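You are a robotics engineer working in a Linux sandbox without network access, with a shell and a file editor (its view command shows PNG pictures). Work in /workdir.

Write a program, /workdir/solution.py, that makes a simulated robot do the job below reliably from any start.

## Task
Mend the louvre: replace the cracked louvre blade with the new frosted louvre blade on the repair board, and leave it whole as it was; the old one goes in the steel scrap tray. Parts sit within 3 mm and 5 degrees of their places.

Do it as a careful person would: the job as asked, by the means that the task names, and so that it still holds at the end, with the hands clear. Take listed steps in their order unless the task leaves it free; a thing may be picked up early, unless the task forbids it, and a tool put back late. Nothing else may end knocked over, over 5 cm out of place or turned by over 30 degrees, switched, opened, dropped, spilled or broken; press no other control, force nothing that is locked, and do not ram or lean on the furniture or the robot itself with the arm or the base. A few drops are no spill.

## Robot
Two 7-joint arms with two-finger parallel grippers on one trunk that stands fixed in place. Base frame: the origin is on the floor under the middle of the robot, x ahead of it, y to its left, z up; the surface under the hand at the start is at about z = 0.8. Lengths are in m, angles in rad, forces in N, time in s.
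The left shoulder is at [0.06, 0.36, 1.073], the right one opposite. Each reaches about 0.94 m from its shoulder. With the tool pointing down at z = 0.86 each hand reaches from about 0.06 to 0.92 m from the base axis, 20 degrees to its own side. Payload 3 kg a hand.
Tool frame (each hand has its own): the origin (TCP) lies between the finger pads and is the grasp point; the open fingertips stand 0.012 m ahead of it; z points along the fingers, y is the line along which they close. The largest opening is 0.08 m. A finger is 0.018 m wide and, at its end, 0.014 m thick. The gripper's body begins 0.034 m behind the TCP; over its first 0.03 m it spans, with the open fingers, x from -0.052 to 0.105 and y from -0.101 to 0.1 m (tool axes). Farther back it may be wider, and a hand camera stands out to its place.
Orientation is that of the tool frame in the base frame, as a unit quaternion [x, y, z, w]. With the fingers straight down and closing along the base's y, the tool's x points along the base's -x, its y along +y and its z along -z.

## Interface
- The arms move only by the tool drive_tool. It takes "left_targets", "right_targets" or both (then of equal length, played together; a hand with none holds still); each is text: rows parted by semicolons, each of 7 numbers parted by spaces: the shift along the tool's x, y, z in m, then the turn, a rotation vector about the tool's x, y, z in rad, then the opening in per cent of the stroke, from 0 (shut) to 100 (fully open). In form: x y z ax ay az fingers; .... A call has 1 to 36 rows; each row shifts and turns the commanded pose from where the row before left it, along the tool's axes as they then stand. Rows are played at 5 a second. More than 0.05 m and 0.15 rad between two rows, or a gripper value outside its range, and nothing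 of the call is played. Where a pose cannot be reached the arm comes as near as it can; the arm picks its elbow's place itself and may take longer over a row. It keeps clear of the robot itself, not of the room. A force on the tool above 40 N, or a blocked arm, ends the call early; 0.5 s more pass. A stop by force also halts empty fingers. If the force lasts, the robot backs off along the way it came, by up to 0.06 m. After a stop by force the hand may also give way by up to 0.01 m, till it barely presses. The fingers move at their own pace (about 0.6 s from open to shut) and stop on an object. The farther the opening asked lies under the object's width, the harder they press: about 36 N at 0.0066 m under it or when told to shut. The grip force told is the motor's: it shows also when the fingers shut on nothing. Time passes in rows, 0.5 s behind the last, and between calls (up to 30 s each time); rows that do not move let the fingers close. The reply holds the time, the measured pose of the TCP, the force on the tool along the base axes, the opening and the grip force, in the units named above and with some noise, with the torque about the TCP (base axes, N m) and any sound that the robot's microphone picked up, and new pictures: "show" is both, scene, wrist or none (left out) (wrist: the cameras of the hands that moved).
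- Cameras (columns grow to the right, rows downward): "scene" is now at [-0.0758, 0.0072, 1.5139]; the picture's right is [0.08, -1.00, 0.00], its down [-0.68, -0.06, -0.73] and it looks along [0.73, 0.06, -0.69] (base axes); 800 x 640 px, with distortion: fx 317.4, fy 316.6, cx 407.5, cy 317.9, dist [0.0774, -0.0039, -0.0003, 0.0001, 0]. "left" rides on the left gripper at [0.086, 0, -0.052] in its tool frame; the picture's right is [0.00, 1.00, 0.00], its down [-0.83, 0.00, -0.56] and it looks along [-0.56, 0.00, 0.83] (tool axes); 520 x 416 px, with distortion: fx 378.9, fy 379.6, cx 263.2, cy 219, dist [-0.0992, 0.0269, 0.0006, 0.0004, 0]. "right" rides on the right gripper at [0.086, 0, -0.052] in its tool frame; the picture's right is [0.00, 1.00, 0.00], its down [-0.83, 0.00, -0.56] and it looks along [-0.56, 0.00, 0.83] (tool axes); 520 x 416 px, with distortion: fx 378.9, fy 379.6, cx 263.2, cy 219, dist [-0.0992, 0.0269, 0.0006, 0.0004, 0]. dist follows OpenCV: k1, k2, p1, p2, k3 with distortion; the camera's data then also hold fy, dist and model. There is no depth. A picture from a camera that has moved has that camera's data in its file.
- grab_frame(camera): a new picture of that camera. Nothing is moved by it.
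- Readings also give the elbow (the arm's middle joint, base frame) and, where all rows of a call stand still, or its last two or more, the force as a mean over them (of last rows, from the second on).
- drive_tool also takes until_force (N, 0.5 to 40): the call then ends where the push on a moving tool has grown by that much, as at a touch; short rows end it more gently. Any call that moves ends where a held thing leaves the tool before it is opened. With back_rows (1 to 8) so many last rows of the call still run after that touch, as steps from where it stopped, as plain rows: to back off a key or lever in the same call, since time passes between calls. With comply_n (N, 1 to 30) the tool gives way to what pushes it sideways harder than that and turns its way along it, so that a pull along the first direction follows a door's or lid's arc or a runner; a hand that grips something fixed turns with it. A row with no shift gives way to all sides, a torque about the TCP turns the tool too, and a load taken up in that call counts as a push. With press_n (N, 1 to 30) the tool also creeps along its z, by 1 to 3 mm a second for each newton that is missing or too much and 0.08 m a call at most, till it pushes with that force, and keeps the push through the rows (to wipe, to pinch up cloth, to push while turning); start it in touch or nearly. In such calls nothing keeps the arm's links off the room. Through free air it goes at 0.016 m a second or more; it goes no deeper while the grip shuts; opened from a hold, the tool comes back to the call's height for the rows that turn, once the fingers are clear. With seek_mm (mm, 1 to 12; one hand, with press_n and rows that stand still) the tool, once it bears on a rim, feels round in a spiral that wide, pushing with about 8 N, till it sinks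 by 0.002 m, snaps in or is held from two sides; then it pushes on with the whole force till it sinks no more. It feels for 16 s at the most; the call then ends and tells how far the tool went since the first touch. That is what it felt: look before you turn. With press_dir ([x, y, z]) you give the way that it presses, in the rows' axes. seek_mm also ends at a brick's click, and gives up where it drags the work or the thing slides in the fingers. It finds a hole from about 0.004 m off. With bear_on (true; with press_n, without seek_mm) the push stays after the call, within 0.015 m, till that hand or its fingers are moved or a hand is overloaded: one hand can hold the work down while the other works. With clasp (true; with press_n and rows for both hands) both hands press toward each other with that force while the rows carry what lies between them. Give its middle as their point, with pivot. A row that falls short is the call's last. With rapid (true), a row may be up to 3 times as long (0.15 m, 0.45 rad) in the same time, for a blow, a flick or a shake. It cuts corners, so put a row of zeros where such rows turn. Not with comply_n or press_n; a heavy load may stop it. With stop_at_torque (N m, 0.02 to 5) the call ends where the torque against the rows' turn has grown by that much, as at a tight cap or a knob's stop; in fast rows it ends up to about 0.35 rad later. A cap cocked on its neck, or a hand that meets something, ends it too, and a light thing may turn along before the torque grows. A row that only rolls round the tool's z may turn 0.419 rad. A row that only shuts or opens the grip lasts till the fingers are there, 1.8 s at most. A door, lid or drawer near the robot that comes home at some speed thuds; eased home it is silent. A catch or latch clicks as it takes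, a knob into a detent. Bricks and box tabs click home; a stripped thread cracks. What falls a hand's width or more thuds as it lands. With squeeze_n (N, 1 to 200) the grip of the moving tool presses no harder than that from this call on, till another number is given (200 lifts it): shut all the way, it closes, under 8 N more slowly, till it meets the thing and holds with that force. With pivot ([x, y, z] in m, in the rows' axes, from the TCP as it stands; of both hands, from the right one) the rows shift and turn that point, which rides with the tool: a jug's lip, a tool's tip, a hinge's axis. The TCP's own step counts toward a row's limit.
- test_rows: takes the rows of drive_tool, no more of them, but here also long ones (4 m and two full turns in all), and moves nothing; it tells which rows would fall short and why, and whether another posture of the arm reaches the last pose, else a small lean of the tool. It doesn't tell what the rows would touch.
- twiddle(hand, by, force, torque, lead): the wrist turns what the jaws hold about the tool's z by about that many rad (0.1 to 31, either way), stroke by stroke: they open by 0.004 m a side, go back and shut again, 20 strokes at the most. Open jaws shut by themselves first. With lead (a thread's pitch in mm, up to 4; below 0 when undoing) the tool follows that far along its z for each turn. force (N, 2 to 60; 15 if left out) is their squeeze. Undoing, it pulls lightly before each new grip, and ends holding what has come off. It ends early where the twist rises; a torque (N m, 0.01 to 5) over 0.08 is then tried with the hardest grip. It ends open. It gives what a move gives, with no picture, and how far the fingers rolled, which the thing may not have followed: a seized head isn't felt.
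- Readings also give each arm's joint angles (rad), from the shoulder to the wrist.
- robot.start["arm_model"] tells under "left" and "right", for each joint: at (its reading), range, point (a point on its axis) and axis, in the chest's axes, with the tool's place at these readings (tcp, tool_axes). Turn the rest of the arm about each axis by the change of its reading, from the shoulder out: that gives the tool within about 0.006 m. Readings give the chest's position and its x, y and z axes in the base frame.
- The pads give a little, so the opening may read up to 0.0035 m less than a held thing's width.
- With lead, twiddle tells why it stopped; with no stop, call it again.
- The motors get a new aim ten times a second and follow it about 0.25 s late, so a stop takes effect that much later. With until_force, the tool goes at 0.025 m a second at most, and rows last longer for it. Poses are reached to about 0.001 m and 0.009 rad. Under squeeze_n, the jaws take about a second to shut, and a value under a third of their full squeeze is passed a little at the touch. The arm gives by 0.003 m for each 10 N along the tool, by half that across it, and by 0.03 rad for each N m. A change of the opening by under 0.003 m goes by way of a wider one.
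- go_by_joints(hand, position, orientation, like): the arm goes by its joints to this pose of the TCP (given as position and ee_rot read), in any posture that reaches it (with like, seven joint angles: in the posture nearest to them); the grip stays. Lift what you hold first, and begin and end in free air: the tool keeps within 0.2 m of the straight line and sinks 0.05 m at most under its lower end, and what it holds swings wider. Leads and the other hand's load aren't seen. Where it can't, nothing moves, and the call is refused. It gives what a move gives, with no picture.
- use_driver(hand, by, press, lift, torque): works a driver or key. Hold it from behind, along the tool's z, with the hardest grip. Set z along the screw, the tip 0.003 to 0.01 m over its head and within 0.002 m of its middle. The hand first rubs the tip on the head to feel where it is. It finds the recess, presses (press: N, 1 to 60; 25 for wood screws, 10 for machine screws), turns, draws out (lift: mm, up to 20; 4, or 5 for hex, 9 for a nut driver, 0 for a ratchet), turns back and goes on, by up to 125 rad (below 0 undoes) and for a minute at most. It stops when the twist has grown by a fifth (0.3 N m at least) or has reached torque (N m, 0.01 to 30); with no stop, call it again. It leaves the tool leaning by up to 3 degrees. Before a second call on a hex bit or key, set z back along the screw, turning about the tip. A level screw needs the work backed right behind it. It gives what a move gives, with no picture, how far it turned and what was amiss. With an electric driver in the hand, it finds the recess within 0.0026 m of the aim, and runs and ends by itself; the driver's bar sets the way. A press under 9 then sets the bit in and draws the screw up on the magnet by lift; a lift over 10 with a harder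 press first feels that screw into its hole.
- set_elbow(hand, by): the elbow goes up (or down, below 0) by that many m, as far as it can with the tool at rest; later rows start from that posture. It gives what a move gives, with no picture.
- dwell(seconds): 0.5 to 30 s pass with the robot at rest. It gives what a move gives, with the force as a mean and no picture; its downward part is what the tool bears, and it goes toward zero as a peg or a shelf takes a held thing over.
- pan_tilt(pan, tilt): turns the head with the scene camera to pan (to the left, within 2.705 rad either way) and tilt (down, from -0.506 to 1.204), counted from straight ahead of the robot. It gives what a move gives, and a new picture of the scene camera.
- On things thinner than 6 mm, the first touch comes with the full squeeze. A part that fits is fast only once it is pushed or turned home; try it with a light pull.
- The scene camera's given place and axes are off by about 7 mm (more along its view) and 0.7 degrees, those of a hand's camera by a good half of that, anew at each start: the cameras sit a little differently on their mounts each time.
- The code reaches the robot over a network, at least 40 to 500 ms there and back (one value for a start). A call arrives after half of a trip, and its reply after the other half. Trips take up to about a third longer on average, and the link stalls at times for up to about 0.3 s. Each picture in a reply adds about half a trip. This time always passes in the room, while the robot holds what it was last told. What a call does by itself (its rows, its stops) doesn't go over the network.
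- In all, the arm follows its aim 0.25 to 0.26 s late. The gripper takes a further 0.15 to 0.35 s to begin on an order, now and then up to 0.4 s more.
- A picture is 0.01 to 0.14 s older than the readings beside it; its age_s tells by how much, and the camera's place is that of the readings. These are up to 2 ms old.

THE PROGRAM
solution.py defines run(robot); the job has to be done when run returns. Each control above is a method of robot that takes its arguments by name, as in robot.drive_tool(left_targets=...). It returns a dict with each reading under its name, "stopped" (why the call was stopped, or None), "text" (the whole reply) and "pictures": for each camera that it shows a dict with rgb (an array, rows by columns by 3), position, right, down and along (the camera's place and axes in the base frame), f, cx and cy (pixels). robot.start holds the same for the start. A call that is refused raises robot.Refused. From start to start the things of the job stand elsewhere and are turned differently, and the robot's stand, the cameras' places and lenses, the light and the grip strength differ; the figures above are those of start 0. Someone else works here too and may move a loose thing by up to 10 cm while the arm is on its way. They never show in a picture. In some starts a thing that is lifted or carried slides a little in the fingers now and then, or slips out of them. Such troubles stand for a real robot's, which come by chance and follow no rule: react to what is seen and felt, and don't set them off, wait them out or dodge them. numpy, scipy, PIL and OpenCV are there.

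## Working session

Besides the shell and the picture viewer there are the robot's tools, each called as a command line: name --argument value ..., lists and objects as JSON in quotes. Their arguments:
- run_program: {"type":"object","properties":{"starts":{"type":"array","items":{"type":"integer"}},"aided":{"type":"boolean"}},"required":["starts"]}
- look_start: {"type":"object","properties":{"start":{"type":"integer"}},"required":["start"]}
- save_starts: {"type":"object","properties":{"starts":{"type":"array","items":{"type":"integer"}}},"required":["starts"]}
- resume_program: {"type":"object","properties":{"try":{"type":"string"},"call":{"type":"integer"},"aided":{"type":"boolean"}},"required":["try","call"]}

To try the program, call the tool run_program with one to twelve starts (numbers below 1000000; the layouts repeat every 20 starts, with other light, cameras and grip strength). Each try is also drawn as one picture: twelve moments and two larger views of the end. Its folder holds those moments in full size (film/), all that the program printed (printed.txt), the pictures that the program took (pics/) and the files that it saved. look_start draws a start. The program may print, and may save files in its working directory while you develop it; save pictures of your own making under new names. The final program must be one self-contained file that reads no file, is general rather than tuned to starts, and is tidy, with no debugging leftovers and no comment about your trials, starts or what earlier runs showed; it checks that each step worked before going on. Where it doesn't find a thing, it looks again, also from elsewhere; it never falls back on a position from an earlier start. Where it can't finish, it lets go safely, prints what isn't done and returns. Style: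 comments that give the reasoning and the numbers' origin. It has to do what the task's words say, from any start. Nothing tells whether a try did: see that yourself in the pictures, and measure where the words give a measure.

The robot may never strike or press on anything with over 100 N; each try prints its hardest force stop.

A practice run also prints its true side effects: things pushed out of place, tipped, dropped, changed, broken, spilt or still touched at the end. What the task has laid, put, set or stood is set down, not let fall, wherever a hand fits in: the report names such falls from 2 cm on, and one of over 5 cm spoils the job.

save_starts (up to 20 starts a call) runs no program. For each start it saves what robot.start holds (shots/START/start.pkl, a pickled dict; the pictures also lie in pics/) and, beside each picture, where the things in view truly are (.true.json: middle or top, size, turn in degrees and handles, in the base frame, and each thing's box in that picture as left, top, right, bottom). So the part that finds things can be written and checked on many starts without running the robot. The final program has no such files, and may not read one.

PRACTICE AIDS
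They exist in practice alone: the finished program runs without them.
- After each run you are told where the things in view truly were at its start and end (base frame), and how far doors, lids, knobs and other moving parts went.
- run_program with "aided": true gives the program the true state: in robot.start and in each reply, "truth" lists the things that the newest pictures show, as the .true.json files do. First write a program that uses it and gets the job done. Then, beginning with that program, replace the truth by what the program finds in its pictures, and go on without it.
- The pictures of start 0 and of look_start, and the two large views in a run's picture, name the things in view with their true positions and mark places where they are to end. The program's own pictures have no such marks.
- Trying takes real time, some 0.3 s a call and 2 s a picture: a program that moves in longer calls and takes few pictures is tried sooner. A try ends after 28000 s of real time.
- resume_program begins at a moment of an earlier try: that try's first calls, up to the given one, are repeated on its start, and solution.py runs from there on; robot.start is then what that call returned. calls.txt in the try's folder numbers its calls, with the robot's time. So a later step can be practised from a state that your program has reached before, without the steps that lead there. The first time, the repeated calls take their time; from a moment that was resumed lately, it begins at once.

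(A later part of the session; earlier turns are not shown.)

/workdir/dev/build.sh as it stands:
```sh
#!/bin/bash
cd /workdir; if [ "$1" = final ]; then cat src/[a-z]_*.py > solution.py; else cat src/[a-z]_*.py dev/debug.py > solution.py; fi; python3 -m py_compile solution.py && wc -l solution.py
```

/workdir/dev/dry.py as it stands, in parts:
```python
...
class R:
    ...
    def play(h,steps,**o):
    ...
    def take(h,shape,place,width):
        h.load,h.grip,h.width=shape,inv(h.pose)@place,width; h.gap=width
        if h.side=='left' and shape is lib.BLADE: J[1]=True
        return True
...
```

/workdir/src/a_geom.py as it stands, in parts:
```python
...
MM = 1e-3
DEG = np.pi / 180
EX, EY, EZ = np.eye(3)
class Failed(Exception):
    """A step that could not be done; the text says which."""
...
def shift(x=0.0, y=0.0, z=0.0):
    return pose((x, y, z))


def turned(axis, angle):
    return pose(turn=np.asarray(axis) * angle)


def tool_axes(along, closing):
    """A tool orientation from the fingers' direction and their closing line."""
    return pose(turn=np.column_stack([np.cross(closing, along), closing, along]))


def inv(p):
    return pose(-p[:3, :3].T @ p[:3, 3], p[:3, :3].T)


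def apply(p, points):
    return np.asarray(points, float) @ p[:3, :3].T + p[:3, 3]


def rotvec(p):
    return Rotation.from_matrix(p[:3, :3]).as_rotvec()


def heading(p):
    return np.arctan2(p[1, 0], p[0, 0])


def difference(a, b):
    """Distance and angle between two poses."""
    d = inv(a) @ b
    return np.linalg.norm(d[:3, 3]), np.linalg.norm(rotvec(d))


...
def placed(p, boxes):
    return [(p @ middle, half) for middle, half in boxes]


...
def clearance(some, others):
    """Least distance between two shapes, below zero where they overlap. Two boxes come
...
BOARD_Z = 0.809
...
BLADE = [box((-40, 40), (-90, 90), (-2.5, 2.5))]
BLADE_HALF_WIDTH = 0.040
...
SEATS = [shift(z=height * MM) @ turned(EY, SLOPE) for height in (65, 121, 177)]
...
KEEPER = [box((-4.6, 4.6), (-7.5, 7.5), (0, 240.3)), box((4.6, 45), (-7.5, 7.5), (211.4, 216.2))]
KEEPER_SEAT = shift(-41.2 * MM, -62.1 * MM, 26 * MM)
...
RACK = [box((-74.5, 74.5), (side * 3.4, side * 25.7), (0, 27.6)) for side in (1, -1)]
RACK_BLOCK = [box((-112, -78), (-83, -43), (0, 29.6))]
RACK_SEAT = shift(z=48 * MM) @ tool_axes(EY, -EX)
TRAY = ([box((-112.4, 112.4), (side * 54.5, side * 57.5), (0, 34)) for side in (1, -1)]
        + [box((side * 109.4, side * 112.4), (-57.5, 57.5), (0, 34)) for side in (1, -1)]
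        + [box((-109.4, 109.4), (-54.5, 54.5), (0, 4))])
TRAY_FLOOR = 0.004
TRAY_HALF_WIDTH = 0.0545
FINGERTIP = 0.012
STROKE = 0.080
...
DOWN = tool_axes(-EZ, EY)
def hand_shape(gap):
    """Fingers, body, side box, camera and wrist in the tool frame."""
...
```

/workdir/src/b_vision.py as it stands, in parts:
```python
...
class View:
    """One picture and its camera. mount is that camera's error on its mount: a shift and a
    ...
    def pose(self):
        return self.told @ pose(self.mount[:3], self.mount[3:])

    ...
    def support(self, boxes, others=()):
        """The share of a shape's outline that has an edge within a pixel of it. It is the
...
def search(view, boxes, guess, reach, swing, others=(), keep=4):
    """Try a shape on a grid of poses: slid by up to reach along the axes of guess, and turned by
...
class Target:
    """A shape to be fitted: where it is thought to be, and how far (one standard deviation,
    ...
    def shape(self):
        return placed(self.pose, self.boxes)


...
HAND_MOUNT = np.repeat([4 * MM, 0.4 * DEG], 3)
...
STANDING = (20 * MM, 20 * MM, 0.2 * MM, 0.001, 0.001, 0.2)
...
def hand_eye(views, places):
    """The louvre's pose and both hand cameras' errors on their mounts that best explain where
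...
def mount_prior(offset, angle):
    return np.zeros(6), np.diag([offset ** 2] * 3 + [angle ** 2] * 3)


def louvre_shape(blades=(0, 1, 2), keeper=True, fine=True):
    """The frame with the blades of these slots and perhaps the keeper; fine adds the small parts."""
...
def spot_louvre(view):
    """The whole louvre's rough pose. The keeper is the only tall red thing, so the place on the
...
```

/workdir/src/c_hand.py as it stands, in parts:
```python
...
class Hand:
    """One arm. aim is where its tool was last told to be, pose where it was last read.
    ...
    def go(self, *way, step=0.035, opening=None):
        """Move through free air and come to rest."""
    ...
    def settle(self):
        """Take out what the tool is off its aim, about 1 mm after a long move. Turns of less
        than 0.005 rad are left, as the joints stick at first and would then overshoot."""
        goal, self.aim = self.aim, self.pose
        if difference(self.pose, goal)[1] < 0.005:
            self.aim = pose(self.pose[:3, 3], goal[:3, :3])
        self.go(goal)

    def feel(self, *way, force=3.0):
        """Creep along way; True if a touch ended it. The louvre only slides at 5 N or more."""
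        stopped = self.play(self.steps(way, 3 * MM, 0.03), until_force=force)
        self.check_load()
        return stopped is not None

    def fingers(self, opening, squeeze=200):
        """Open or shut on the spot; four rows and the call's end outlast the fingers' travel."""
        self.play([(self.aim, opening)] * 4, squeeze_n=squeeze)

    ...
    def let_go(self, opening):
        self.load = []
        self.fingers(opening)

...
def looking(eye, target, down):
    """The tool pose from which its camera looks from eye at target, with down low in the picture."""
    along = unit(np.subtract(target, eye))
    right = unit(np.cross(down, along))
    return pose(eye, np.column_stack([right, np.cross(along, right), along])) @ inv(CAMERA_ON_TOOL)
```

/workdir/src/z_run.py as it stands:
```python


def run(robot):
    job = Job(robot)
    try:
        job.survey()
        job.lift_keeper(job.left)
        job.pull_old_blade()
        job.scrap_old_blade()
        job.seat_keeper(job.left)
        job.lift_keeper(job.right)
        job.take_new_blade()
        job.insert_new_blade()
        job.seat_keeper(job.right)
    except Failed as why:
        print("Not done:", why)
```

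```bash
cd /workdir && cp -r src src_v1 && cat > src/d_job.py <<'EOF'


# ---------------------------------------------------------------- the job

TRIES = 3
KEEPER_WIDTH = 0.016
BLADE_THICKNESS = 0.005
# A part in the fingers may have slid or turned between the pads, but they keep its middle plane.
PADS = tool_axes(EY, EZ)
HELD = (4 * MM, 4 * MM, 1 * MM, 0.015, 0.015, 0.06)
# The keeper is held from above, just over its tab.
ON_KEEPER = shift(z=0.221) @ DOWN


def at_blade(hand, depth, flatter=0.0):
    """The tool in a blade's frame: fingers across its front edge, the TCP depth inside that edge.
    Each hand turns its camera to its own side, which its wrist reaches with the elbow up."""
    return shift(x=depth - BLADE_HALF_WIDTH) @ turned(EY, -flatter) @ tool_axes(EX, hand.out * EZ)


def leaning(angle):
    """The tool pointing left and down at this angle, its camera toward the robot."""
    return tool_axes((0, np.cos(angle), -np.sin(angle)), (0, np.sin(angle), np.cos(angle)))


class Job:
    def __init__(self, robot):
        self.robot = robot
        self.left, self.right = Hand(robot, "left"), Hand(robot, "right")
        self.mounts = {camera: mount_prior(0.2 * MM, 0.0007) for camera in ("left", "right", "scene")}
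        self.louvre = self.rack = self.tray = self.slot = None
        self.blades, self.keeper_in = {0, 1, 2}, True

    # ------------------------------------------------------------ looking

    @property
    def louvre_boxes(self):
        return louvre_shape(self.blades, self.keeper_in)

    @property
    def seat(self):
        return self.louvre @ SEATS[self.slot]

    def other(self, hand):
        return self.left if hand is self.right else self.right

    def look(self, hand):
        picture = self.robot.grab_frame(camera=hand.side)["pictures"][hand.side]
        return View(hand.side, picture, self.mounts[hand.side][0], hand.shape[:4] + self.other(hand).shape)

    def loads(self, but=None):
        return [b for hand in (self.left, self.right) if hand is not but for b in placed(hand.held, hand.load)]

    def locate(self, view, boxes, guess, name, others=(), enough=0.55):
        """A standing thing's pose: fitted from where it was, else sought ever wider round there."""
        others = [*others, *self.loads()]
        target = Target(boxes, guess, STANDING)
        fit([view], [target], self.mounts, others=others)
        if view.support(target.shape, others) > 0.62 and difference(guess, target.pose)[0] < 2 * MM:
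            return target.pose
        for reach, swing in ((0.02, 4 * DEG), (0.12, 30 * DEG)):
            if find(view, target, self.mounts, (reach, reach, 0), swing, others) > enough:
                return target.pose
        raise Failed(f"the {name} was not seen")

    def see_louvre(self, hand):
        view = self.look(hand)
        self.louvre = self.locate(view, self.louvre_boxes, self.louvre, "louvre", enough=0.45)
        return view

    def see_tray(self):
        view, others = self.look(self.right), placed(self.louvre, self.louvre_boxes) + self.loads()
        tray = Target(TRAY, search(view, TRAY, self.tray, (0.12, 0.12, 0), 25 * DEG, others, 1)[0], STANDING)
        fit([view], [tray], self.mounts, others=others)
        if view.support(tray.shape, others) < 0.25:
            raise Failed("the tray was not seen")
        self.tray = tray.pose

    def rest(self, hand):
        hand.go(pose((0.40, self.louvre[1, 3] + 0.36 * hand.out, 1.2)) @ DOWN)

    def survey(self):
        scene = View("scene", self.robot.start["pictures"]["scene"], np.zeros(6))
        self.louvre = spot_louvre(scene)
        self.rack = search(scene, RACK + RACK_BLOCK + placed(RACK_SEAT, BLADE),
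                           pose(self.louvre[:3, 3] + (0, 0.2, 0)), (0.12, 0.10, 0), 15 * DEG, keep=1)[0]
        self.tray = pose(self.louvre[:3, 3] + (0, -0.24, 0))
        self.rest(self.left)
        views, places = [], []
        for hand in (self.right, self.left):
            overview = looking((-0.20, 0.06 * hand.out, 0.37), (0, 0.03 * hand.out, 0.11), EX)
            near = shift(y=0.03 * hand.out) @ SEATS[1] @ at_blade(hand, -0.11)
            for place in (overview, near):
                hand.go(self.louvre @ place, opening=STROKE)
                view = self.look(hand)
                louvre = Target(self.louvre_boxes, self.louvre, (20 * MM, 20 * MM, 6 * MM, 0.01, 0.01, 0.2))
                reaches = [((0.012, 0.012, 0.008), 2 * DEG), ((0.025, 0.025, 0.008), 5 * DEG), ((0.12, 0.12, 0), 30 * DEG),
                           ((0.012, 0.012, 0.008), 2 * DEG)]
                if not any(find(view, louvre, self.mounts, *reach) > 0.62 for reach in reaches[not views:]):
                    raise Failed("the louvre was not seen")
                views.append(view)
                places.append(louvre.pose)
                self.louvre = pose((*louvre.pose[:2, 3], BOARD_Z), heading(louvre.pose) * EZ)
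            hand.go(self.louvre @ shift(-0.13, 0.04 * hand.out, 0.33) @ DOWN)
            if hand is self.right:
                self.rest(hand)
        place, errors = hand_eye(views, places)
        louvre = Target(self.louvre_boxes, place, STANDING)
        self.mounts.update(fit(views, [louvre], {side: (error, np.diag(HAND_MOUNT ** 2)) for side, error in errors.items()},
                               (2.5, 1.5, 1.5)))
        self.louvre = louvre.pose
        self.slot = 1

    def measure(self, holder):
        """Fit the louvre and what holder holds to a picture from each hand."""
        own, across = self.look(holder), self.look(self.other(holder))
        self.louvre = self.locate(across, self.louvre_boxes, self.louvre, "louvre", enough=0.45)
        louvre = Target(self.louvre_boxes, self.louvre, STANDING)
        pads, others = holder.pose @ PADS, self.loads(but=holder)
        in_pads = inv(pads) @ holder.held
        part = Target(placed(in_pads, holder.load), pads, HELD)
        find(across, part, self.mounts, (0.012, 0.012, 0), 8 * DEG, louvre.shape + others)
        fit([own, across], [louvre, part], self.mounts, (6, 4, 2.5, 1.5, 1.5), others)
        self.louvre, holder.grip = louvre.pose, inv(holder.pose) @ part.pose @ in_pads

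    def way_round(self, hand):
        """From in front of the slots to beside the louvre, a blade's half length clear of it."""
        return [self.louvre @ shift(-0.13, 0, 0.25) @ turned(EY, 75 * DEG) @ at_blade(hand, BLADE_HALF_WIDTH),
                self.louvre @ pose((-0.145, 0.12 * hand.out, 0.27), (0, 0, -45 * DEG * hand.out)) @ DOWN]

    def aside(self, hand):
        """Where a hand waits with the keeper, its camera on the slots."""
        return self.louvre @ pose((-0.13, 0.21 * hand.out, 0.37), (0, 0, -25 * DEG * hand.out)) @ DOWN

    # ------------------------------------------------------------ steps

    def lift_keeper(self, hand):
        top = KEEPER_SEAT @ ON_KEEPER
        hand.go(self.louvre @ shift(-0.04, 0, 0.07) @ top, self.louvre @ shift(z=0.05) @ top, opening=0.04)
        self.see_louvre(hand)
        hand.go(self.louvre @ shift(z=0.038) @ top)
        hand.settle()
        if hand.feel(self.louvre @ top):
            raise Failed("the hand met something above the keeper")
        hand.fingers(0)
        if not hand.take(KEEPER, self.louvre @ KEEPER_SEAT, KEEPER_WIDTH):
            raise Failed("the keeper was missed")
        self.keeper_in = False
        hand.go(shift(z=0.026) @ hand.aim, step=0.006)
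        hand.go(self.louvre @ shift(-0.08, 0, 0.06) @ top, self.aside(hand), step=0.025)

    def seat_keeper(self, hand):
        other = self.other(hand)

        def holding(out, high):
            return self.louvre @ shift(-out, 0, high) @ KEEPER_SEAT @ inv(hand.grip)

        hand.go(holding(0.08, 0.06), holding(0.02, 0.03), step=0.02)
        eye = (-0.045 - 0.025 * other.out, -0.062 + 0.283 * other.out, 0.35)
        other.go(self.louvre @ looking(eye, (-0.04, -0.062, 0.125), EZ), opening=STROKE)
        for _ in range(2):
            self.measure(hand)
            hand.go(holding(0, 0.016), step=0.005)
            hand.settle()
        hand.feel(holding(0, -0.002))
        self.measure(hand)
        if (inv(self.louvre @ KEEPER_SEAT) @ hand.held)[2, 3] > 0.003:
            raise Failed("the keeper would not go in")
        hand.let_go(0.04)
        self.keeper_in = True
        hand.go(shift(z=0.05) @ hand.aim, step=0.015)
        self.see_louvre(other)
        self.rest(other)
        self.rest(hand)

    def pull_old_blade(self):
        hand = self.right
        flatter = 9 * DEG
        hand.go(*self.way_round(hand)[::-1], self.seat @ at_blade(hand, -0.06, flatter),
                self.seat @ at_blade(hand, -0.04, flatter), opening=0.02)
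        self.see_louvre(hand)
        hand.go(self.seat @ at_blade(hand, -0.02, flatter))
        hand.settle()
        hand.feel(self.seat @ at_blade(hand, 0.002, flatter))
        hand.fingers(0, squeeze=10)
        hand.go(self.seat @ shift(x=-0.018) @ at_blade(hand, 0.002), step=0.002)
        hand.fingers(0)
        if not hand.take(BLADE, self.seat @ shift(x=-0.018), BLADE_THICKNESS):
            raise Failed("the cracked blade was missed")
        self.blades.remove(self.slot)
        hand.go(self.seat @ shift(x=-0.09) @ at_blade(hand, 0.002), step=0.006)

    def scrap_old_blade(self):
        hand = self.right
        above = shift(-0.08, -0.02, 0.28) @ leaning(85 * DEG)
        hand.go(*self.way_round(hand), self.tray @ above, step=0.025)
        self.see_tray()
        foot = self.tray @ shift(0, TRAY_HALF_WIDTH - 0.007, TRAY_FLOOR + 0.0015)
        touch = foot @ leaning(57 * DEG) @ shift(z=-0.078)
        hand.go(shift(z=0.10) @ touch, shift(z=0.008) @ touch, step=0.02)
        hand.feel(shift(z=-0.006) @ touch, force=4)
        hand.load = []
        steps = []
        for share in np.linspace(0, 1, 14):
            tilt, gap = (54 - 32 * share) * DEG, min(0.028, 0.011 + 0.04 * share)
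            edge = shift(0, -0.08 * np.cos(tilt), 0.08 * np.sin(tilt))
            steps.append((foot @ edge @ leaning((57 + 10 * share) * DEG) @ shift(y=gap / 2 - 0.002), gap))
        hand.play(steps[:1] * 2 + steps)
        hand.go(hand.aim @ shift(z=-0.02), step=0.005)
        hand.go(shift(z=0.12) @ hand.aim, self.tray @ above)
        self.look(hand)
        self.rest(hand)

    def take_new_blade(self):
        hand = self.left
        louvre = placed(self.louvre, self.louvre_boxes)
        hand.go(self.rack @ looking((-0.15, 0.09, 0.33), (0, 0, 0.04), EX), opening=STROKE)
        view = self.look(hand)
        self.rack = self.locate(view, RACK + RACK_BLOCK + placed(RACK_SEAT, BLADE), self.rack, "rack", louvre, 0.45)
        blade = Target(BLADE, self.rack @ RACK_SEAT, (0.3 * MM, 20 * MM, 1 * MM, 0.015, 0.05, 0.002))
        rack = Target(RACK + RACK_BLOCK, self.rack, STANDING)
        fit([view], [rack, blade], self.mounts, others=louvre)
        self.rack = rack.pose
        top = apply(inv(self.rack) @ blade.pose, (-BLADE_HALF_WIDTH, 0, 0))
        middle = top[0]

        def grasp(x, up=0.0, aside=0.0):
            return self.rack @ shift(x, top[1] + aside, top[2] - 0.004 + up) @ DOWN

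        def room(x):
            return min(clearance(placed(grasp(x, up), hand_shape(0.025)), louvre) for up in (0, 0.025))

        places = sorted(np.arange(-0.08, 0.051, 0.005), key=lambda x: max(-x, 1.6 * x))
        place = next(x for x in places if room(x) > 0.008)
        slid = float(np.clip(place, -0.055, 0.025))
        hand.go(grasp(place, 0.15, 0.06), grasp(place, 0.025, 0.06), grasp(place, 0.025), opening=0.025, step=0.025)
        hand.settle()
        hand.feel(grasp(place))
        if abs(slid - middle) > 0.015:
            hand.fingers(0)
            hand.go(grasp(place, 0.002), grasp(place + slid - middle, 0.002), grasp(place + slid - middle), step=0.008)
            hand.fingers(0.025)
            hand.go(grasp(place), step=0.015)
            middle = slid
        hand.fingers(0)
        if not hand.take(BLADE, grasp(middle) @ inv(at_blade(hand, 0.004)), BLADE_THICKNESS):
            raise Failed("the new blade was missed")
        hand.go(grasp(place, 0.026), step=0.008)
        hand.go(grasp(place, 0.03, 0.06), grasp(place, 0.18, 0.06), grasp(-0.13, 0.19, 0.03), step=0.02)

    def insert_new_blade(self):
        hand = self.left

        def holding(out, high=0.0):
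            return self.seat @ shift(-out, 0, high) @ inv(hand.grip)

        hand.go(*self.way_round(hand)[::-1], holding(0.10), holding(0.09, 1.5 * MM), step=0.025)
        for _ in range(2):
            self.measure(hand)
            hand.go(holding(0.075, 1.5 * MM), step=0.005)
            hand.settle()
        depth = inv(hand.grip)[0, 3] + BLADE_HALF_WIDTH
        if hand.feel(holding(0.056, 1.5 * MM), holding(0.052, 0.6 * MM), holding(0.013 + depth, 0.6 * MM), force=4):
            raise Failed("the new blade would not go in")
        self.look(self.right)
        hand.let_go(0.02)
        hand.go(self.seat @ at_blade(hand, -0.04, 9 * DEG), step=0.008)
        self.look(self.right)
        hand.fingers(0)
        hand.feel(self.seat @ at_blade(hand, 0.002 - FINGERTIP, 9 * DEG), force=2.5)
        hand.go(self.seat @ at_blade(hand, -0.06, 9 * DEG), step=0.02)
        self.blades.add(self.slot)
        self.see_louvre(hand)
        hand.go(*self.way_round(hand))
        self.rest(hand)
EOF
cat > dev/debug.py <<'EOF'


# ======== development hooks
import pickle, sys, time, traceback
np.set_printoptions(suppress=True, precision=2, linewidth=220)
_OUT = []
def _p(*a): _OUT.append(' '.join(str(x) for x in a))
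def _six(p): return np.r_[p[:3, 3] * 1e3, rotvec(p) * 1e3].round(1)
def _where():
    f = sys._getframe(2); names = []
    while f:
        if isinstance(f.f_locals.get('self'), Job) and f.f_code.co_name not in ('work', 'attempt'): names.append(f'{f.f_code.co_name}:{f.f_lineno}')
        f = f.f_back
    return '/'.join(names[::-1][:2])
class _Spy:
    def __init__(s, r): s.r = r; s.start = r.start; s.Refused = r.Refused; s.n = 0; s.pics = 0; s.log = [s.strip(r.start)]; s.seen = {}; s.note(r.start); s.last = r.start
    def strip(s, rep): return {k: ({c: {a: b for a, b in p.items() if a != 'rgb'} for c, p in v.items()} if k == 'pictures' else v) for k, v in rep.items()}
    def note(s, rep):
        for t in rep.get('truth') or []:
            nm = t['name']
            if nm in ('louvre frame', 'steel scrap tray', 'repair board'):
                v = np.array(list(t.get('centre', t.get('top')))[:2] + [t['yaw'] / 1000]) * 1e3
                if nm not in s.seen or np.abs(v - s.seen[nm]).max() > 1.5: _p('   TRUTH', nm, v); s.seen[nm] = v
    def __getattr__(s, k):
        fn = getattr(s.r, k)
        def call(**a):
            rep = fn(**a); s.n += 1; s.pics += len(rep['pictures']); s.last = rep; s.log.append(s.strip(rep)); s.note(rep)
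            if rep['pictures']: _p('   pic', s.pics, list(rep['pictures']), 'call', s.n)
            snd = [l for l in rep['text'].split('\n') if any(w in l for w in ('sound', 'hear', 'microphone', 'short', 'reach'))]
            if snd: _p('   SAID', s.n, snd)
            return rep
        return call
_play = Hand.play
def _play2(self, steps, **o):
    r = _play(self, steps, **o); rep = self.robot.last; s = self.side
    _p(f"#{self.robot.n} t{rep['clock']} {_where()} {s[0]} rows {len(steps)} at {self.pose[:3,3]*1e3} err {_six(inv(steps[-1][0]) @ self.pose)} F {rep[s+'_contact_force']} gap {self.gap} q {np.round(rep[s+'_joint angles'],1)}", (r or '')[:110])
    return r
Hand.play = _play2
_fit, _find, _IN = fit, find, []
def _note(kind, views, targets, oth, t0):
    for t in targets:
        rest = [b for u in targets if u is not t for b in u.shape] + oth
        _p('  ', kind, _where(), [v.camera[0] + str(getattr(v, 'n', '')) for v in views], len(t.boxes), 'at', t.pose[:3, 3] * 1e3, round(heading(t.pose) / DEG, 2), 'moved', _six(inv(t.guess) @ t.pose), 'sup', [round(v.support(t.shape, rest), 2) for v in views], '%.1fs' % (time.time() - t0))
    _FITS.append(([(getattr(v, 'n', 0), v.camera, v.mount, v.in_the_way) for v in views], [(t.boxes, t.guess, t.spread, t.pose) for t in targets], oth))
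def fit(views, targets, mounts, *a, **k):
    t0 = time.time(); r = _fit(views, targets, mounts, *a, **k)
    if _IN: return r
    _note('fit', views, targets, list(k.get('others', a[1] if len(a) > 1 else ())), t0)
    if len(views) > 2: _p('   mounts', {c: (m[0] * 1e3, np.sqrt(np.diag(m[1])) * 1e3) for c, m in r.items() if c != 'scene'})
    return r
def find(view, target, mounts, reach, swing, others=(), *a, **k):
    t0 = time.time(); _IN.append(1)
    try: r = _find(view, target, mounts, reach, swing, others, *a, **k)
    finally: _IN.pop()
    _note('find%.0f' % (reach[0] * 1e3), [view], [target], list(others), t0)
    return r
_FITS = []
_vinit = View.__init__
def _vinit2(self, *a, **k): _vinit(self, *a, **k); self.n = _SPY[0].pics if _SPY else 0
View.__init__ = _vinit2
_finit = Failed.__init__
def _finit2(self, *a): _finit(self, *a); _p('   FAILED', _where(), a)
Failed.__init__ = _finit2
_SPY = []
_run = run
def run(robot):
    spy = _Spy(robot); _SPY[:] = [spy]
    try: _run(spy)
    except Exception: traceback.print_exc(file=sys.stdout)
    pickle.dump((spy.log, _FITS), open('log.pkl', 'wb')); open('dbg.txt', 'w').write('\n'.join(_OUT) + '\n')
EOF
cat > dev/dry_patch.py <<'EOF'
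lib.search=lambda *a,**k:[rk]
def _find(v,t,*a,**k):
    if len(t.boxes)>5: t.pose=fr
    return 1
lib.find=_find
lib.hand_eye=lambda v,p:(fr,{})
def _st(s): s.tray=tr
lib.Job.see_tray=_st
EOF
dev/build.sh && cd dev && OMP_NUM_THREADS=1 python3 dry.py 2>&1 | cut -c1-260
```

```text
935 solution.py
survey:668 l ik {17: -50} | hand.go(self.louvre @ place, opening=STROKE)
survey:678 l ik {17: -59} | hand.go(self.louvre @ shift(-0.13, 0.04 * hand.out
lift_keeper:723 l load {0: -1, 1: -1, 2: -1, 3: -1, 4: -1, 5: -1, 6: -1, 7: -1, 8: -1, 9: -1, 10: -1, 11: -1, 12: -1, 13: -1, 14: -1, 15: -1, 16: -1, 17: -1, 18: -1, 19: -1} | hand.go(shift(z=0.026) @ hand.aim, step=0.006)
lift_keeper:723 r load {0: -1, 1: -1, 2: -1, 3: -1, 4: -1, 5: -1, 6: -1, 7: -1, 8: -1, 9: -1, 10: -1, 11: -1, 12: -1, 13: -1, 14: -1, 15: -1, 16: -1, 17: -1, 18: -1, 19: -1} | hand.go(shift(z=0.026) @ hand.aim, step=0.006)
seat_keeper:737 l load {0: 2, 1: 2, 2: 2, 3: 2, 4: 2, 5: 2, 6: 2, 7: 2, 8: 2, 9: 2, 10: 2, 11: 2, 12: 2, 13: 2, 14: 2, 15: 2, 16: 2, 17: 2, 18: 2, 19: 2} | hand.go(holding(0, 0.016), step=0.005)
seat_keeper:737 r load {0: 2, 1: 2, 2: 2, 3: 2, 4: 2, 5: 2, 6: 2, 7: 2, 8: 2, 9: 2, 10: 2, 11: 2, 12: 2, 13: 2, 14: 2, 15: 2, 16: 2, 17: 2, 18: 2, 19: 2} | hand.go(holding(0, 0.016), step=0.005)
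seat_keeper:738 l load {0: 2, 1: 2, 2: 2, 3: 2, 4: 2, 5: 2, 6: 2, 7: 2, 8: 2, 9: 2, 10: 2, 11: 2, 12: 2, 13: 2, 14: 2, 15: 2, 16: 2, 17: 2, 18: 2, 19: 2} | hand.settle()
seat_keeper:738 r load {0: 2, 1: 2, 2: 2, 3: 2, 4: 2, 5: 2, 6: 2, 7: 2, 8: 2, 9: 2, 10: 2, 11: 2, 12: 2, 13: 2, 14: 2, 15: 2, 16: 2, 17: 2, 18: 2, 19: 2} | hand.settle()
seat_keeper:739 l load {0: -5, 1: -5, 2: -5, 3: -5, 4: -5, 5: -5, 6: -5, 7: -5, 8: -5, 9: -5, 10: -5, 11: -5, 12: -5, 13: -5, 14: -5, 15: -5, 16: -5, 17: -5, 18: -5, 19: -5} | hand.feel(holding(0, -0.002))
seat_keeper:739 r load {0: -5, 1: -5, 2: -5, 3: -5, 4: -5, 5: -5, 6: -5, 7: -5, 8: -5, 9: -5, 10: -5, 11: -5, 12: -5, 13: -5, 14: -5, 15: -5, 16: -5, 17: -5, 18: -5, 19: -5} | hand.feel(holding(0, -0.002))
pull_old_blade:753 r ik {1: -162, 14: -151} | hand.go(*self.way_round(hand)[::-1], self.seat @ a
pull_old_blade:756 r ik {1: -196, 14: -170} | hand.go(self.seat @ at_blade(hand, -0.02, flatter)
pull_old_blade:757 r ik {1: -196, 14: -170} | hand.settle()
pull_old_blade:758 r body-louvre {0: 3, 1: 3, 2: 3, 3: 3, 4: 3, 5: 3, 6: 3, 7: 3, 8: 3, 9: 3, 10: 3, 11: 3, 12: 3, 13: 3, 14: 3, 15: 3, 16: 3, 17: 3, 18: 3, 19: 3} | hand.feel(self.seat @ at_blade(hand, 0.002, flatte
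pull_old_blade:758 r ik {1: -224, 14: -184} | hand.feel(self.seat @ at_blade(hand, 0.002, flatte
pull_old_blade:759 r body-louvre {0: 3, 1: 3, 2: 3, 3: 3, 4: 3, 5: 3, 6: 3, 7: 3, 8: 3, 9: 3, 10: 3, 11: 3, 12: 3, 13: 3, 14: 3, 15: 3, 16: 3, 17: 3, 18: 3, 19: 3} | hand.fingers(0, squeeze=10)
pull_old_blade:759 r ik {1: -224, 14: -184} | hand.fingers(0, squeeze=10)
pull_old_blade:760 r body-louvre {0: 5, 1: 5, 2: 5, 3: 5, 4: 5, 5: 5, 6: 5, 7: 5, 8: 5, 9: 5, 10: 5, 11: 5, 12: 5, 13: 5, 14: 5, 15: 5, 16: 5, 17: 5, 18: 5, 19: 5} | hand.go(self.seat @ shift(x=-0.018) @ at_blade(han
pull_old_blade:760 r ik {1: -166, 14: -128} | hand.go(self.seat @ shift(x=-0.018) @ at_blade(han
pull_old_blade:761 r body-louvre {0: 8, 1: 8, 2: 8, 3: 8, 4: 8, 5: 8, 6: 8, 7: 8, 8: 8, 9: 8, 10: 8, 11: 8, 12: 8, 13: 8, 14: 8, 15: 8, 16: 8, 17: 8, 18: 8, 19: 8} | hand.fingers(0)
pull_old_blade:761 r ik {1: -24} | hand.fingers(0)
pull_old_blade:765 r load {0: 2, 1: 2, 2: 2, 3: 2, 4: 2, 5: 2, 6: 2, 7: 2, 8: 2, 9: 2, 10: 2, 11: 2, 12: 2, 13: 2, 14: 2, 15: 2, 16: 2, 17: 2, 18: 2, 19: 2} | hand.go(self.seat @ shift(x=-0.09) @ at_blade(hand
pull_old_blade:765 r ik {1: -12} | hand.go(self.seat @ shift(x=-0.09) @ at_blade(hand
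scrap_old_blade:774 r load {0: 5, 1: 5, 2: 5, 3: 5, 4: 5, 5: 5, 6: 5, 7: 5, 8: 5, 9: 5, 10: 5, 11: 5, 12: 5, 13: 5, 14: 5, 15: 5, 16: 5, 17: 5, 18: 5, 19: 5} | hand.go(shift(z=0.10) @ touch, shift(z=0.008) @ to
scrap_old_blade:775 r load {0: -1, 1: -1, 2: -1, 3: -1, 4: -1, 5: -1, 6: -1, 7: -1, 8: -1, 9: -1, 10: -1, 11: -1, 12: -1, 13: -1, 14: -1, 15: -1, 16: -1, 17: -1, 18: -1, 19: -1} | hand.feel(shift(z=-0.006) @ touch, force=4)
take_new_blade:810 l ik {10: -72} | hand.go(grasp(place, 0.15, 0.06), grasp(place, 0.0
take_new_blade:815 l ik {2: -42, 10: -79} | hand.go(grasp(place, 0.002), grasp(place + slid - 
take_new_blade:816 l ik {2: -42, 10: -79} | hand.fingers(0.025)
take_new_blade:817 l ik {2: -3, 10: -46} | hand.go(grasp(place), step=0.015)
take_new_blade:822 l load {0: 1, 1: 1, 2: 1, 3: 1, 4: 1, 5: 1, 6: 1, 7: 1, 8: 1, 9: 1, 10: 1, 11: 1, 12: 1, 13: 1, 14: 1, 15: 1, 16: 1, 17: 1, 18: 1, 19: 1} | hand.go(grasp(place, 0.026), step=0.008)
take_new_blade:823 l load {0: 7, 1: 7, 2: 7, 3: 7, 4: 7, 5: 7, 6: 7, 7: 7, 8: 7, 9: 7, 10: 7, 11: 7, 12: 7, 13: 7, 14: 7, 15: 7, 16: 7, 17: 7, 18: 7, 19: 7} | hand.go(grasp(place, 0.03, 0.06), grasp(place, 0.1
take_new_blade:823 l ik {10: -63} | hand.go(grasp(place, 0.03, 0.06), grasp(place, 0.1
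insert_new_blade:831 l load {2: 6} | hand.go(*self.way_round(hand)[::-1], holding(0.10)
insert_new_blade:831 l ik {17: -118} | hand.go(*self.way_round(hand)[::-1], holding(0.10)
insert_new_blade:834 l load {0: 7, 1: 7, 2: 7, 3: 7, 4: 7, 5: 7, 6: 7, 7: 7, 8: 7, 9: 7, 10: 7, 11: 7, 12: 7, 13: 7, 14: 7, 15: 7, 16: 7, 17: 7, 18: 7, 19: 7} | hand.go(holding(0.075, 1.5 * MM), step=0.005)
insert_new_blade:834 l ik {17: -145} | hand.go(holding(0.075, 1.5 * MM), step=0.005)
insert_new_blade:835 l load {0: 7, 1: 7, 2: 7, 3: 7, 4: 7, 5: 7, 6: 7, 7: 7, 8: 7, 9: 7, 10: 7, 11: 7, 12: 7, 13: 7, 14: 7, 15: 7, 16: 7, 17: 7, 18: 7, 19: 7} | hand.settle()
insert_new_blade:835 l ik {17: -145} | hand.settle()
insert_new_blade:837 l load {0: 2, 1: 2, 2: 2, 3: 2, 4: 2, 5: 2, 6: 2, 7: 2, 8: 2, 9: 2, 10: 2, 11: 2, 12: 2, 13: 2, 14: 2, 15: 2, 16: 2, 17: 2, 18: 2, 19: 2} | if hand.feel(holding(0.056, 1.5 * MM), holding(0.0
insert_new_blade:837 l ik {0: -43, 17: -223} | if hand.feel(holding(0.056, 1.5 * MM), holding(0.0
insert_new_blade:837 l body-louvre {0: 5, 1: 5, 2: 5, 3: 5, 4: 5, 5: 5, 6: 5, 7: 5, 8: 5, 9: 5, 10: 5, 11: 5, 12: 5, 13: 5, 14: 5, 15: 5, 16: 5, 17: 5, 18: 5, 19: 5} | if hand.feel(holding(0.056, 1.5 * MM), holding(0.0
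insert_new_blade:840 l body-louvre {0: 5, 1: 5, 2: 5, 3: 5, 4: 5, 5: 5, 6: 5, 7: 5, 8: 5, 9: 5, 10: 5, 11: 5, 12: 5, 13: 5, 14: 5, 15: 5, 16: 5, 17: 5, 18: 5, 19: 5} | hand.let_go(0.02)
insert_new_blade:840 l ik {0: -44, 17: -223} | hand.let_go(0.02)
insert_new_blade:841 l ik {0: -205, 12: -19, 17: -494} | hand.go(self.seat @ at_blade(hand, -0.04, 9 * DEG)
insert_new_blade:843 l ik {0: -205, 12: -19, 17: -494} | hand.fingers(0)
insert_new_blade:844 l ik {0: -235, 12: -65, 17: -516} | hand.feel(self.seat @ at_blade(hand, 0.002 - FINGE
insert_new_blade:845 l ik {0: -220, 12: -41, 17: -505} | hand.go(self.seat @ at_blade(hand, -0.06, 9 * DEG)
insert_new_blade:848 l ik {17: -199} | hand.go(*self.way_round(hand))
```

run_program --starts '[30,34,35,37,21,22]' --aided true

```text
start 30: the program ran to its end; ended at 234 s after 104 calls; force stops 0; side effects: vent keeper is still touched; picture: runs/009_start30/film.png
truly, at the start (base frame, m): louvre frame middle [0.339, -0.006, 0.933], turned -99.0 degrees; frosted louvre blade middle [0.339, -0.006, 0.874], turned -99.0 degrees; frosted louvre blade middle [0.359, 0.177, 0.857], turned 2.0 degrees; frosted louvre blade middle [0.339, -0.006, 0.986], turned -99.0 degrees; red keeper bar middle [0.308, -0.064, 0.956], turned -99.0 degrees; cracked louvre blade middle [0.339, -0.006, 0.93], turned -99.0 degrees; steel scrap tray top [0.376, -0.243, 0.813], turned -88.0 degrees; top square of the stack middle [0.625, 0.215, 0.973], turned -89.0 degrees; stacked glass square middle [0.627, 0.215, 0.968], turned -90.0 degrees; stacked glass square middle [0.624, 0.217, 0.963], turned -90.0 degrees; stacked glass square middle [0.624, 0.216, 0.958], turned -90.0 degrees; stacked glass square middle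 [0.624, 0.214, 0.953], turned -89.0 degrees; stacked glass square middle [0.624, 0.215, 0.948], turned -89.0 degrees; stacked glass square middle [0.624, 0.215, 0.943], turned -89.0 degrees; stacked glass square middle [0.622, 0.215, 0.938], turned -89.0 degrees; stacked glass square middle [0.623, 0.215, 0.933], turned -89.0 degrees
truly, at the end (base frame, m): louvre frame middle [0.345, -0.007, 0.936], turned -99.0 degrees; frosted louvre blade middle [0.342, -0.007, 0.877], turned -99.0 degrees; frosted louvre blade middle [0.345, -0.008, 0.933], turned -99.0 degrees; frosted louvre blade middle [0.347, -0.008, 0.989], turned -99.0 degrees; red keeper bar middle [0.301, -0.062, 0.961], turned -99.0 degrees; cracked louvre blade middle [0.375, -0.227, 0.815], turned -178.0 degrees; steel scrap tray top [0.376, -0.241, 0.813], turned -88.0 degrees; repair board middle [0.368, -0.038, 0.819], turned -88.0 degrees; steel scrap tray middle [0.376, -0.241, 0.826], turned -88.0 degrees; top square of the stack middle [0.625, 0.215, 0.973], turned -89.0 degrees; stacked glass square middle [0.627, 0.215, 0.968], turned -90.0 degrees; stacked glass square middle [0.624, 0.217, 0.963], turned -90.0 degrees; stacked glass square middle [0.624, 0.216, 0.958], turned -90.0 degrees; stacked glass square middle [0.624, 0.214, 0.953], turned -89.0 degrees; stacked glass square middle [0.624, 0.215, 0.948], turned -89.0 degrees; stacked glass square middle [0.624, 0.215, 0.943], turned -89.0 degrees
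Not done: the louvre was not seen

start 34: the program ran to its end; ended at 135 s after 51 calls; force stops 0; side effects: vent keeper is still touched; picture: runs/009_start34/film.png
truly, at the start (base frame, m): louvre frame middle [0.49, 0.032, 0.933], turned -65.0 degrees; frosted louvre blade middle [0.49, 0.032, 0.874], turned -65.0 degrees; frosted louvre blade middle [0.483, 0.223, 0.857], turned 2.0 degrees; frosted louvre blade middle [0.49, 0.032, 0.986], turned -65.0 degrees; red keeper bar middle [0.496, -0.034, 0.956], turned -65.0 degrees; cracked louvre blade middle [0.49, 0.032, 0.93], turned -65.0 degrees; steel scrap tray top [0.495, -0.197, 0.813], turned -88.0 degrees; top square of the stack middle [0.725, 0.265, 0.973], turned -89.0 degrees; stacked glass square middle [0.727, 0.265, 0.968], turned -90.0 degrees; stacked glass square middle [0.724, 0.267, 0.963], turned -90.0 degrees; stacked glass square middle [0.724, 0.266, 0.958], turned -90.0 degrees; stacked glass square middle [0.724, 0.264, 0.953], turned -89.0 degrees; stacked glass square middle [0.724, 0.265, 0.948], turned -89.0 degrees; stacked glass square middle [0.724, 0.265, 0.943], turned -89.0 degrees; stacked glass square middle [0.722, 0.265, 0.938], turned -89.0 degrees; stacked glass square middle [0.723, 0.265, 0.933], turned -89.0 degrees
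truly, at the end (base frame, m): louvre frame middle [0.49, 0.032, 0.933], turned -65.0 degrees; frosted louvre blade middle [0.49, 0.032, 0.874], turned -65.0 degrees; frosted louvre blade middle [0.483, 0.223, 0.857], turned 2.0 degrees; frosted louvre blade middle [0.49, 0.032, 0.986], turned -65.0 degrees; red keeper bar middle [0.497, -0.032, 0.968], turned -67.0 degrees; cracked louvre blade middle [0.493, -0.183, 0.815], turned -178.0 degrees; steel scrap tray top [0.495, -0.196, 0.813], turned -88.0 degrees; repair board middle [0.489, 0.008, 0.819], turned -88.0 degrees; steel scrap tray middle [0.495, -0.196, 0.826], turned -88.0 degrees; leaflet middle [0.787, -0.062, 0.933], turned -102.0 degrees; third square of the single glass strip middle [0.57, -0.401, 0.802], turned -91.0 degrees; second square of the single glass strip middle [0.461, -0.399, 0.802], turned -91.0 degrees; fourth square of the single glass strip middle [0.679, -0.402, 0.802], turned -91.0 degrees; top square of the stack middle [0.725, 0.265, 0.973], turned -89.0 degrees; stacked glass square middle [0.727, 0.265, 0.968], turned -90.0 degrees; stacked glass square middle [0.724, 0.267, 0.963], turned -90.0 degrees
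Not done: the keeper would not go in

start 35: the program ran to its end; ended at 129 s after 51 calls; force stops 0; side effects: vent keeper is still touched; picture: runs/009_start35/film.png
truly, at the start (base frame, m): louvre frame middle [0.35, 0.097, 0.933], turned -78.0 degrees; frosted louvre blade middle [0.35, 0.098, 0.874], turned -78.0 degrees; frosted louvre blade middle [0.377, 0.29, 0.857], turned -2.0 degrees; frosted louvre blade middle [0.35, 0.098, 0.986], turned -78.0 degrees; red keeper bar middle [0.342, 0.032, 0.956], turned -78.0 degrees; cracked louvre blade middle [0.35, 0.098, 0.93], turned -78.0 degrees; steel scrap tray top [0.361, -0.129, 0.813], turned -92.0 degrees; top square of the stack middle [0.625, 0.366, 0.973], turned -89.0 degrees; stacked glass square middle [0.627, 0.365, 0.968], turned -90.0 degrees; stacked glass square middle [0.624, 0.367, 0.963], turned -90.0 degrees; stacked glass square middle [0.624, 0.366, 0.958], turned -90.0 degrees; stacked glass square middle [0.624, 0.364, 0.953], turned -89.0 degrees; stacked glass square middle [0.624, 0.365, 0.948], turned -89.0 degrees; stacked glass square middle [0.624, 0.366, 0.943], turned -89.0 degrees; stacked glass square middle [0.622, 0.365, 0.938], turned -89.0 degrees; stacked glass square middle [0.623, 0.366, 0.933], turned -89.0 degrees
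truly, at the end (base frame, m): louvre frame middle [0.35, 0.097, 0.933], turned -78.0 degrees; frosted louvre blade middle [0.35, 0.098, 0.874], turned -78.0 degrees; frosted louvre blade middle [0.377, 0.29, 0.857], turned -2.0 degrees; frosted louvre blade middle [0.35, 0.098, 0.986], turned -78.0 degrees; red keeper bar middle [0.342, 0.032, 0.965], turned -81.0 degrees; cracked louvre blade middle [0.362, -0.114, 0.815], turned 178.0 degrees; steel scrap tray top [0.361, -0.128, 0.813], turned -92.0 degrees; repair board middle [0.369, 0.076, 0.819], turned -92.0 degrees; steel scrap tray middle [0.361, -0.128, 0.826], turned -92.0 degrees; second square of the single glass strip middle [0.361, -0.299, 0.802], turned -91.0 degrees; third square of the single glass strip middle [0.47, -0.301, 0.802], turned -91.0 degrees; leaflet middle [0.663, 0.037, 0.933], turned -91.0 degrees; first square of the single glass strip middle [0.252, -0.297, 0.802], turned -91.0 degrees; fourth square of the single glass strip middle [0.579, -0.302, 0.802], turned -91.0 degrees
Not done: the keeper would not go in

start 37: the program ran to its end; ended at 0 s after 0 calls; force stops 0; side effects: none; picture: runs/009_start37/film.png
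truly, at the start (base frame, m): louvre frame middle [0.568, 0.192, 0.933], turned -107.0 degrees; frosted louvre blade middle [0.568, 0.192, 0.874], turned -107.0 degrees; frosted louvre blade middle [0.601, 0.354, 0.857], turned -3.0 degrees; frosted louvre blade middle [0.568, 0.192, 0.986], turned -107.0 degrees; red keeper bar middle [0.53, 0.138, 0.956], turned -107.0 degrees; cracked louvre blade middle [0.568, 0.192, 0.93], turned -107.0 degrees; steel scrap tray top [0.581, -0.066, 0.813], turned -93.0 degrees; steel scrap tray middle [0.581, -0.066, 0.826], turned -93.0 degrees; leaflet middle [0.89, 0.064, 0.933], turned -86.0 degrees
truly, at the end (base frame, m): louvre frame middle [0.568, 0.192, 0.933], turned -107.0 degrees; frosted louvre blade middle [0.568, 0.192, 0.874], turned -107.0 degrees; frosted louvre blade middle [0.601, 0.354, 0.857], turned -3.0 degrees; frosted louvre blade middle [0.568, 0.192, 0.986], turned -107.0 degrees; red keeper bar middle [0.53, 0.138, 0.956], turned -107.0 degrees; cracked louvre blade middle [0.568, 0.192, 0.93], turned -107.0 degrees; steel scrap tray top [0.581, -0.066, 0.813], turned -93.0 degrees; steel scrap tray middle [0.581, -0.066, 0.826], turned -93.0 degrees; leaflet middle [0.89, 0.064, 0.933], turned -86.0 degrees
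Traceback (most recent call last):
  File "solution.py", line 933, in run
    try: _run(spy)
         ~~~~^^^^^
  File "solution.py", line 855, in run
    job.survey()
    ~~~~~~~~~~^^
  File "solution.py", line 660, in survey
    pose(self.louvre[:3, 3] + (0, 0.2, 0)), (0.12, 0.10, 0), 15 * DEG, keep=1)[0]
         ~~~~~~~~~~~^^^^^^^
TypeError: 'NoneType' object is not subscriptable

start 21: the program ran to its end; ended at 237 s after 114 calls; force stops 0; side effects: none; picture: runs/009_start21/film.png
truly, at the start (base frame, m): louvre frame middle [0.476, -0.05, 0.933], turned -73.0 degrees; frosted louvre blade middle [0.476, -0.05, 0.874], turned -73.0 degrees; frosted louvre blade middle [0.448, 0.144, 0.857], turned 2.0 degrees; frosted louvre blade middle [0.476, -0.05, 0.986], turned -73.0 degrees; red keeper bar middle [0.474, -0.116, 0.956], turned -73.0 degrees; cracked louvre blade middle [0.476, -0.05, 0.93], turned -73.0 degrees; steel scrap tray top [0.465, -0.276, 0.813], turned -88.0 degrees; top square of the stack middle [0.675, 0.165, 0.973], turned -89.0 degrees; stacked glass square middle [0.677, 0.165, 0.968], turned -90.0 degrees; stacked glass square middle [0.674, 0.167, 0.963], turned -90.0 degrees; stacked glass square middle [0.674, 0.166, 0.958], turned -90.0 degrees; stacked glass square middle [0.674, 0.164, 0.953], turned -89.0 degrees; stacked glass square middle [0.674, 0.165, 0.948], turned -89.0 degrees; stacked glass square middle [0.674, 0.165, 0.943], turned -89.0 degrees; stacked glass square middle [0.672, 0.165, 0.938], turned -89.0 degrees; stacked glass square middle [0.673, 0.165, 0.933], turned -89.0 degrees
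truly, at the end (base frame, m): louvre frame middle [0.476, -0.05, 0.933], turned -73.0 degrees; frosted louvre blade middle [0.476, -0.05, 0.874], turned -73.0 degrees; frosted louvre blade middle [0.476, -0.051, 0.93], turned -73.0 degrees; frosted louvre blade middle [0.476, -0.05, 0.986], turned -73.0 degrees; red keeper bar middle [0.474, -0.116, 0.956], turned -73.0 degrees; cracked louvre blade middle [0.459, -0.261, 0.815], turned -178.0 degrees; steel scrap tray top [0.465, -0.274, 0.813], turned -88.0 degrees; top square of the stack middle [0.675, 0.165, 0.973], turned -89.0 degrees; stacked glass square middle [0.677, 0.165, 0.968], turned -90.0 degrees; stacked glass square middle [0.674, 0.167, 0.963], turned -90.0 degrees; stacked glass square middle [0.674, 0.166, 0.958], turned -90.0 degrees; stacked glass square middle [0.674, 0.164, 0.953], turned -89.0 degrees; stacked glass square middle [0.674, 0.165, 0.948], turned -89.0 degrees; stacked glass square middle [0.674, 0.165, 0.943], turned -89.0 degrees; stacked glass square middle [0.672, 0.165, 0.938], turned -89.0 degrees; stacked glass square middle [0.673, 0.165, 0.933], turned -89.0 degrees

start 22: the program ran to its end; ended at 87 s after 31 calls; force stops 0; side effects: vent cracked is still touched; vent keeper is still touched; picture: runs/009_start22/film.png
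truly, at the start (base frame, m): louvre frame middle [0.422, 0.075, 0.933], turned -87.0 degrees; frosted louvre blade middle [0.422, 0.075, 0.874], turned -87.0 degrees; frosted louvre blade middle [0.418, 0.23, 0.857], turned 4.0 degrees; frosted louvre blade middle [0.422, 0.075, 0.986], turned -87.0 degrees; red keeper bar middle [0.404, 0.012, 0.956], turned -87.0 degrees; cracked louvre blade middle [0.422, 0.075, 0.93], turned -87.0 degrees; steel scrap tray top [0.45, -0.189, 0.813], turned -86.0 degrees; top square of the stack middle [0.675, 0.315, 0.973], turned -89.0 degrees; stacked glass square middle [0.677, 0.315, 0.968], turned -90.0 degrees; stacked glass square middle [0.674, 0.317, 0.963], turned -90.0 degrees; stacked glass square middle [0.674, 0.316, 0.958], turned -90.0 degrees; stacked glass square middle [0.674, 0.314, 0.953], turned -89.0 degrees; stacked glass square middle [0.674, 0.315, 0.948], turned -89.0 degrees; stacked glass square middle [0.674, 0.315, 0.943], turned -89.0 degrees; stacked glass square middle [0.672, 0.315, 0.938], turned -89.0 degrees; stacked glass square middle [0.673, 0.315, 0.933], turned -89.0 degrees
truly, at the end (base frame, m): louvre frame middle [0.422, 0.075, 0.933], turned -87.0 degrees; frosted louvre blade middle [0.422, 0.075, 0.874], turned -87.0 degrees; frosted louvre blade middle [0.418, 0.23, 0.857], turned 4.0 degrees; frosted louvre blade middle [0.422, 0.075, 0.986], turned -87.0 degrees; red keeper bar middle [0.3, 0.272, 1.077], turned -113.0 degrees; cracked louvre blade middle [0.348, -0.181, 1.054], turned -180.0 degrees; steel scrap tray top [0.45, -0.189, 0.813], turned -86.0 degrees; steel scrap tray middle [0.45, -0.189, 0.826], turned -86.0 degrees; first square of the single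 glass strip middle [0.302, -0.347, 0.802], turned -91.0 degrees; second square of the single glass strip middle [0.411, -0.349, 0.802], turned -91.0 degrees; third square of the single glass strip middle [0.52, -0.351, 0.802], turned -91.0 degrees; repair board middle [0.434, 0.016, 0.819], turned -86.0 degrees; fourth square of the single glass strip middle [0.629, -0.352, 0.802], turned -91.0 degrees; single glass square middle [0.308, -0.517, 0.802], turned -83.0 degrees; top square of the stack middle [0.675, 0.315, 0.973], turned -89.0 degrees; stacked glass square middle [0.677, 0.315, 0.968], turned -90.0 degrees
Not done: the tray was not seen
```

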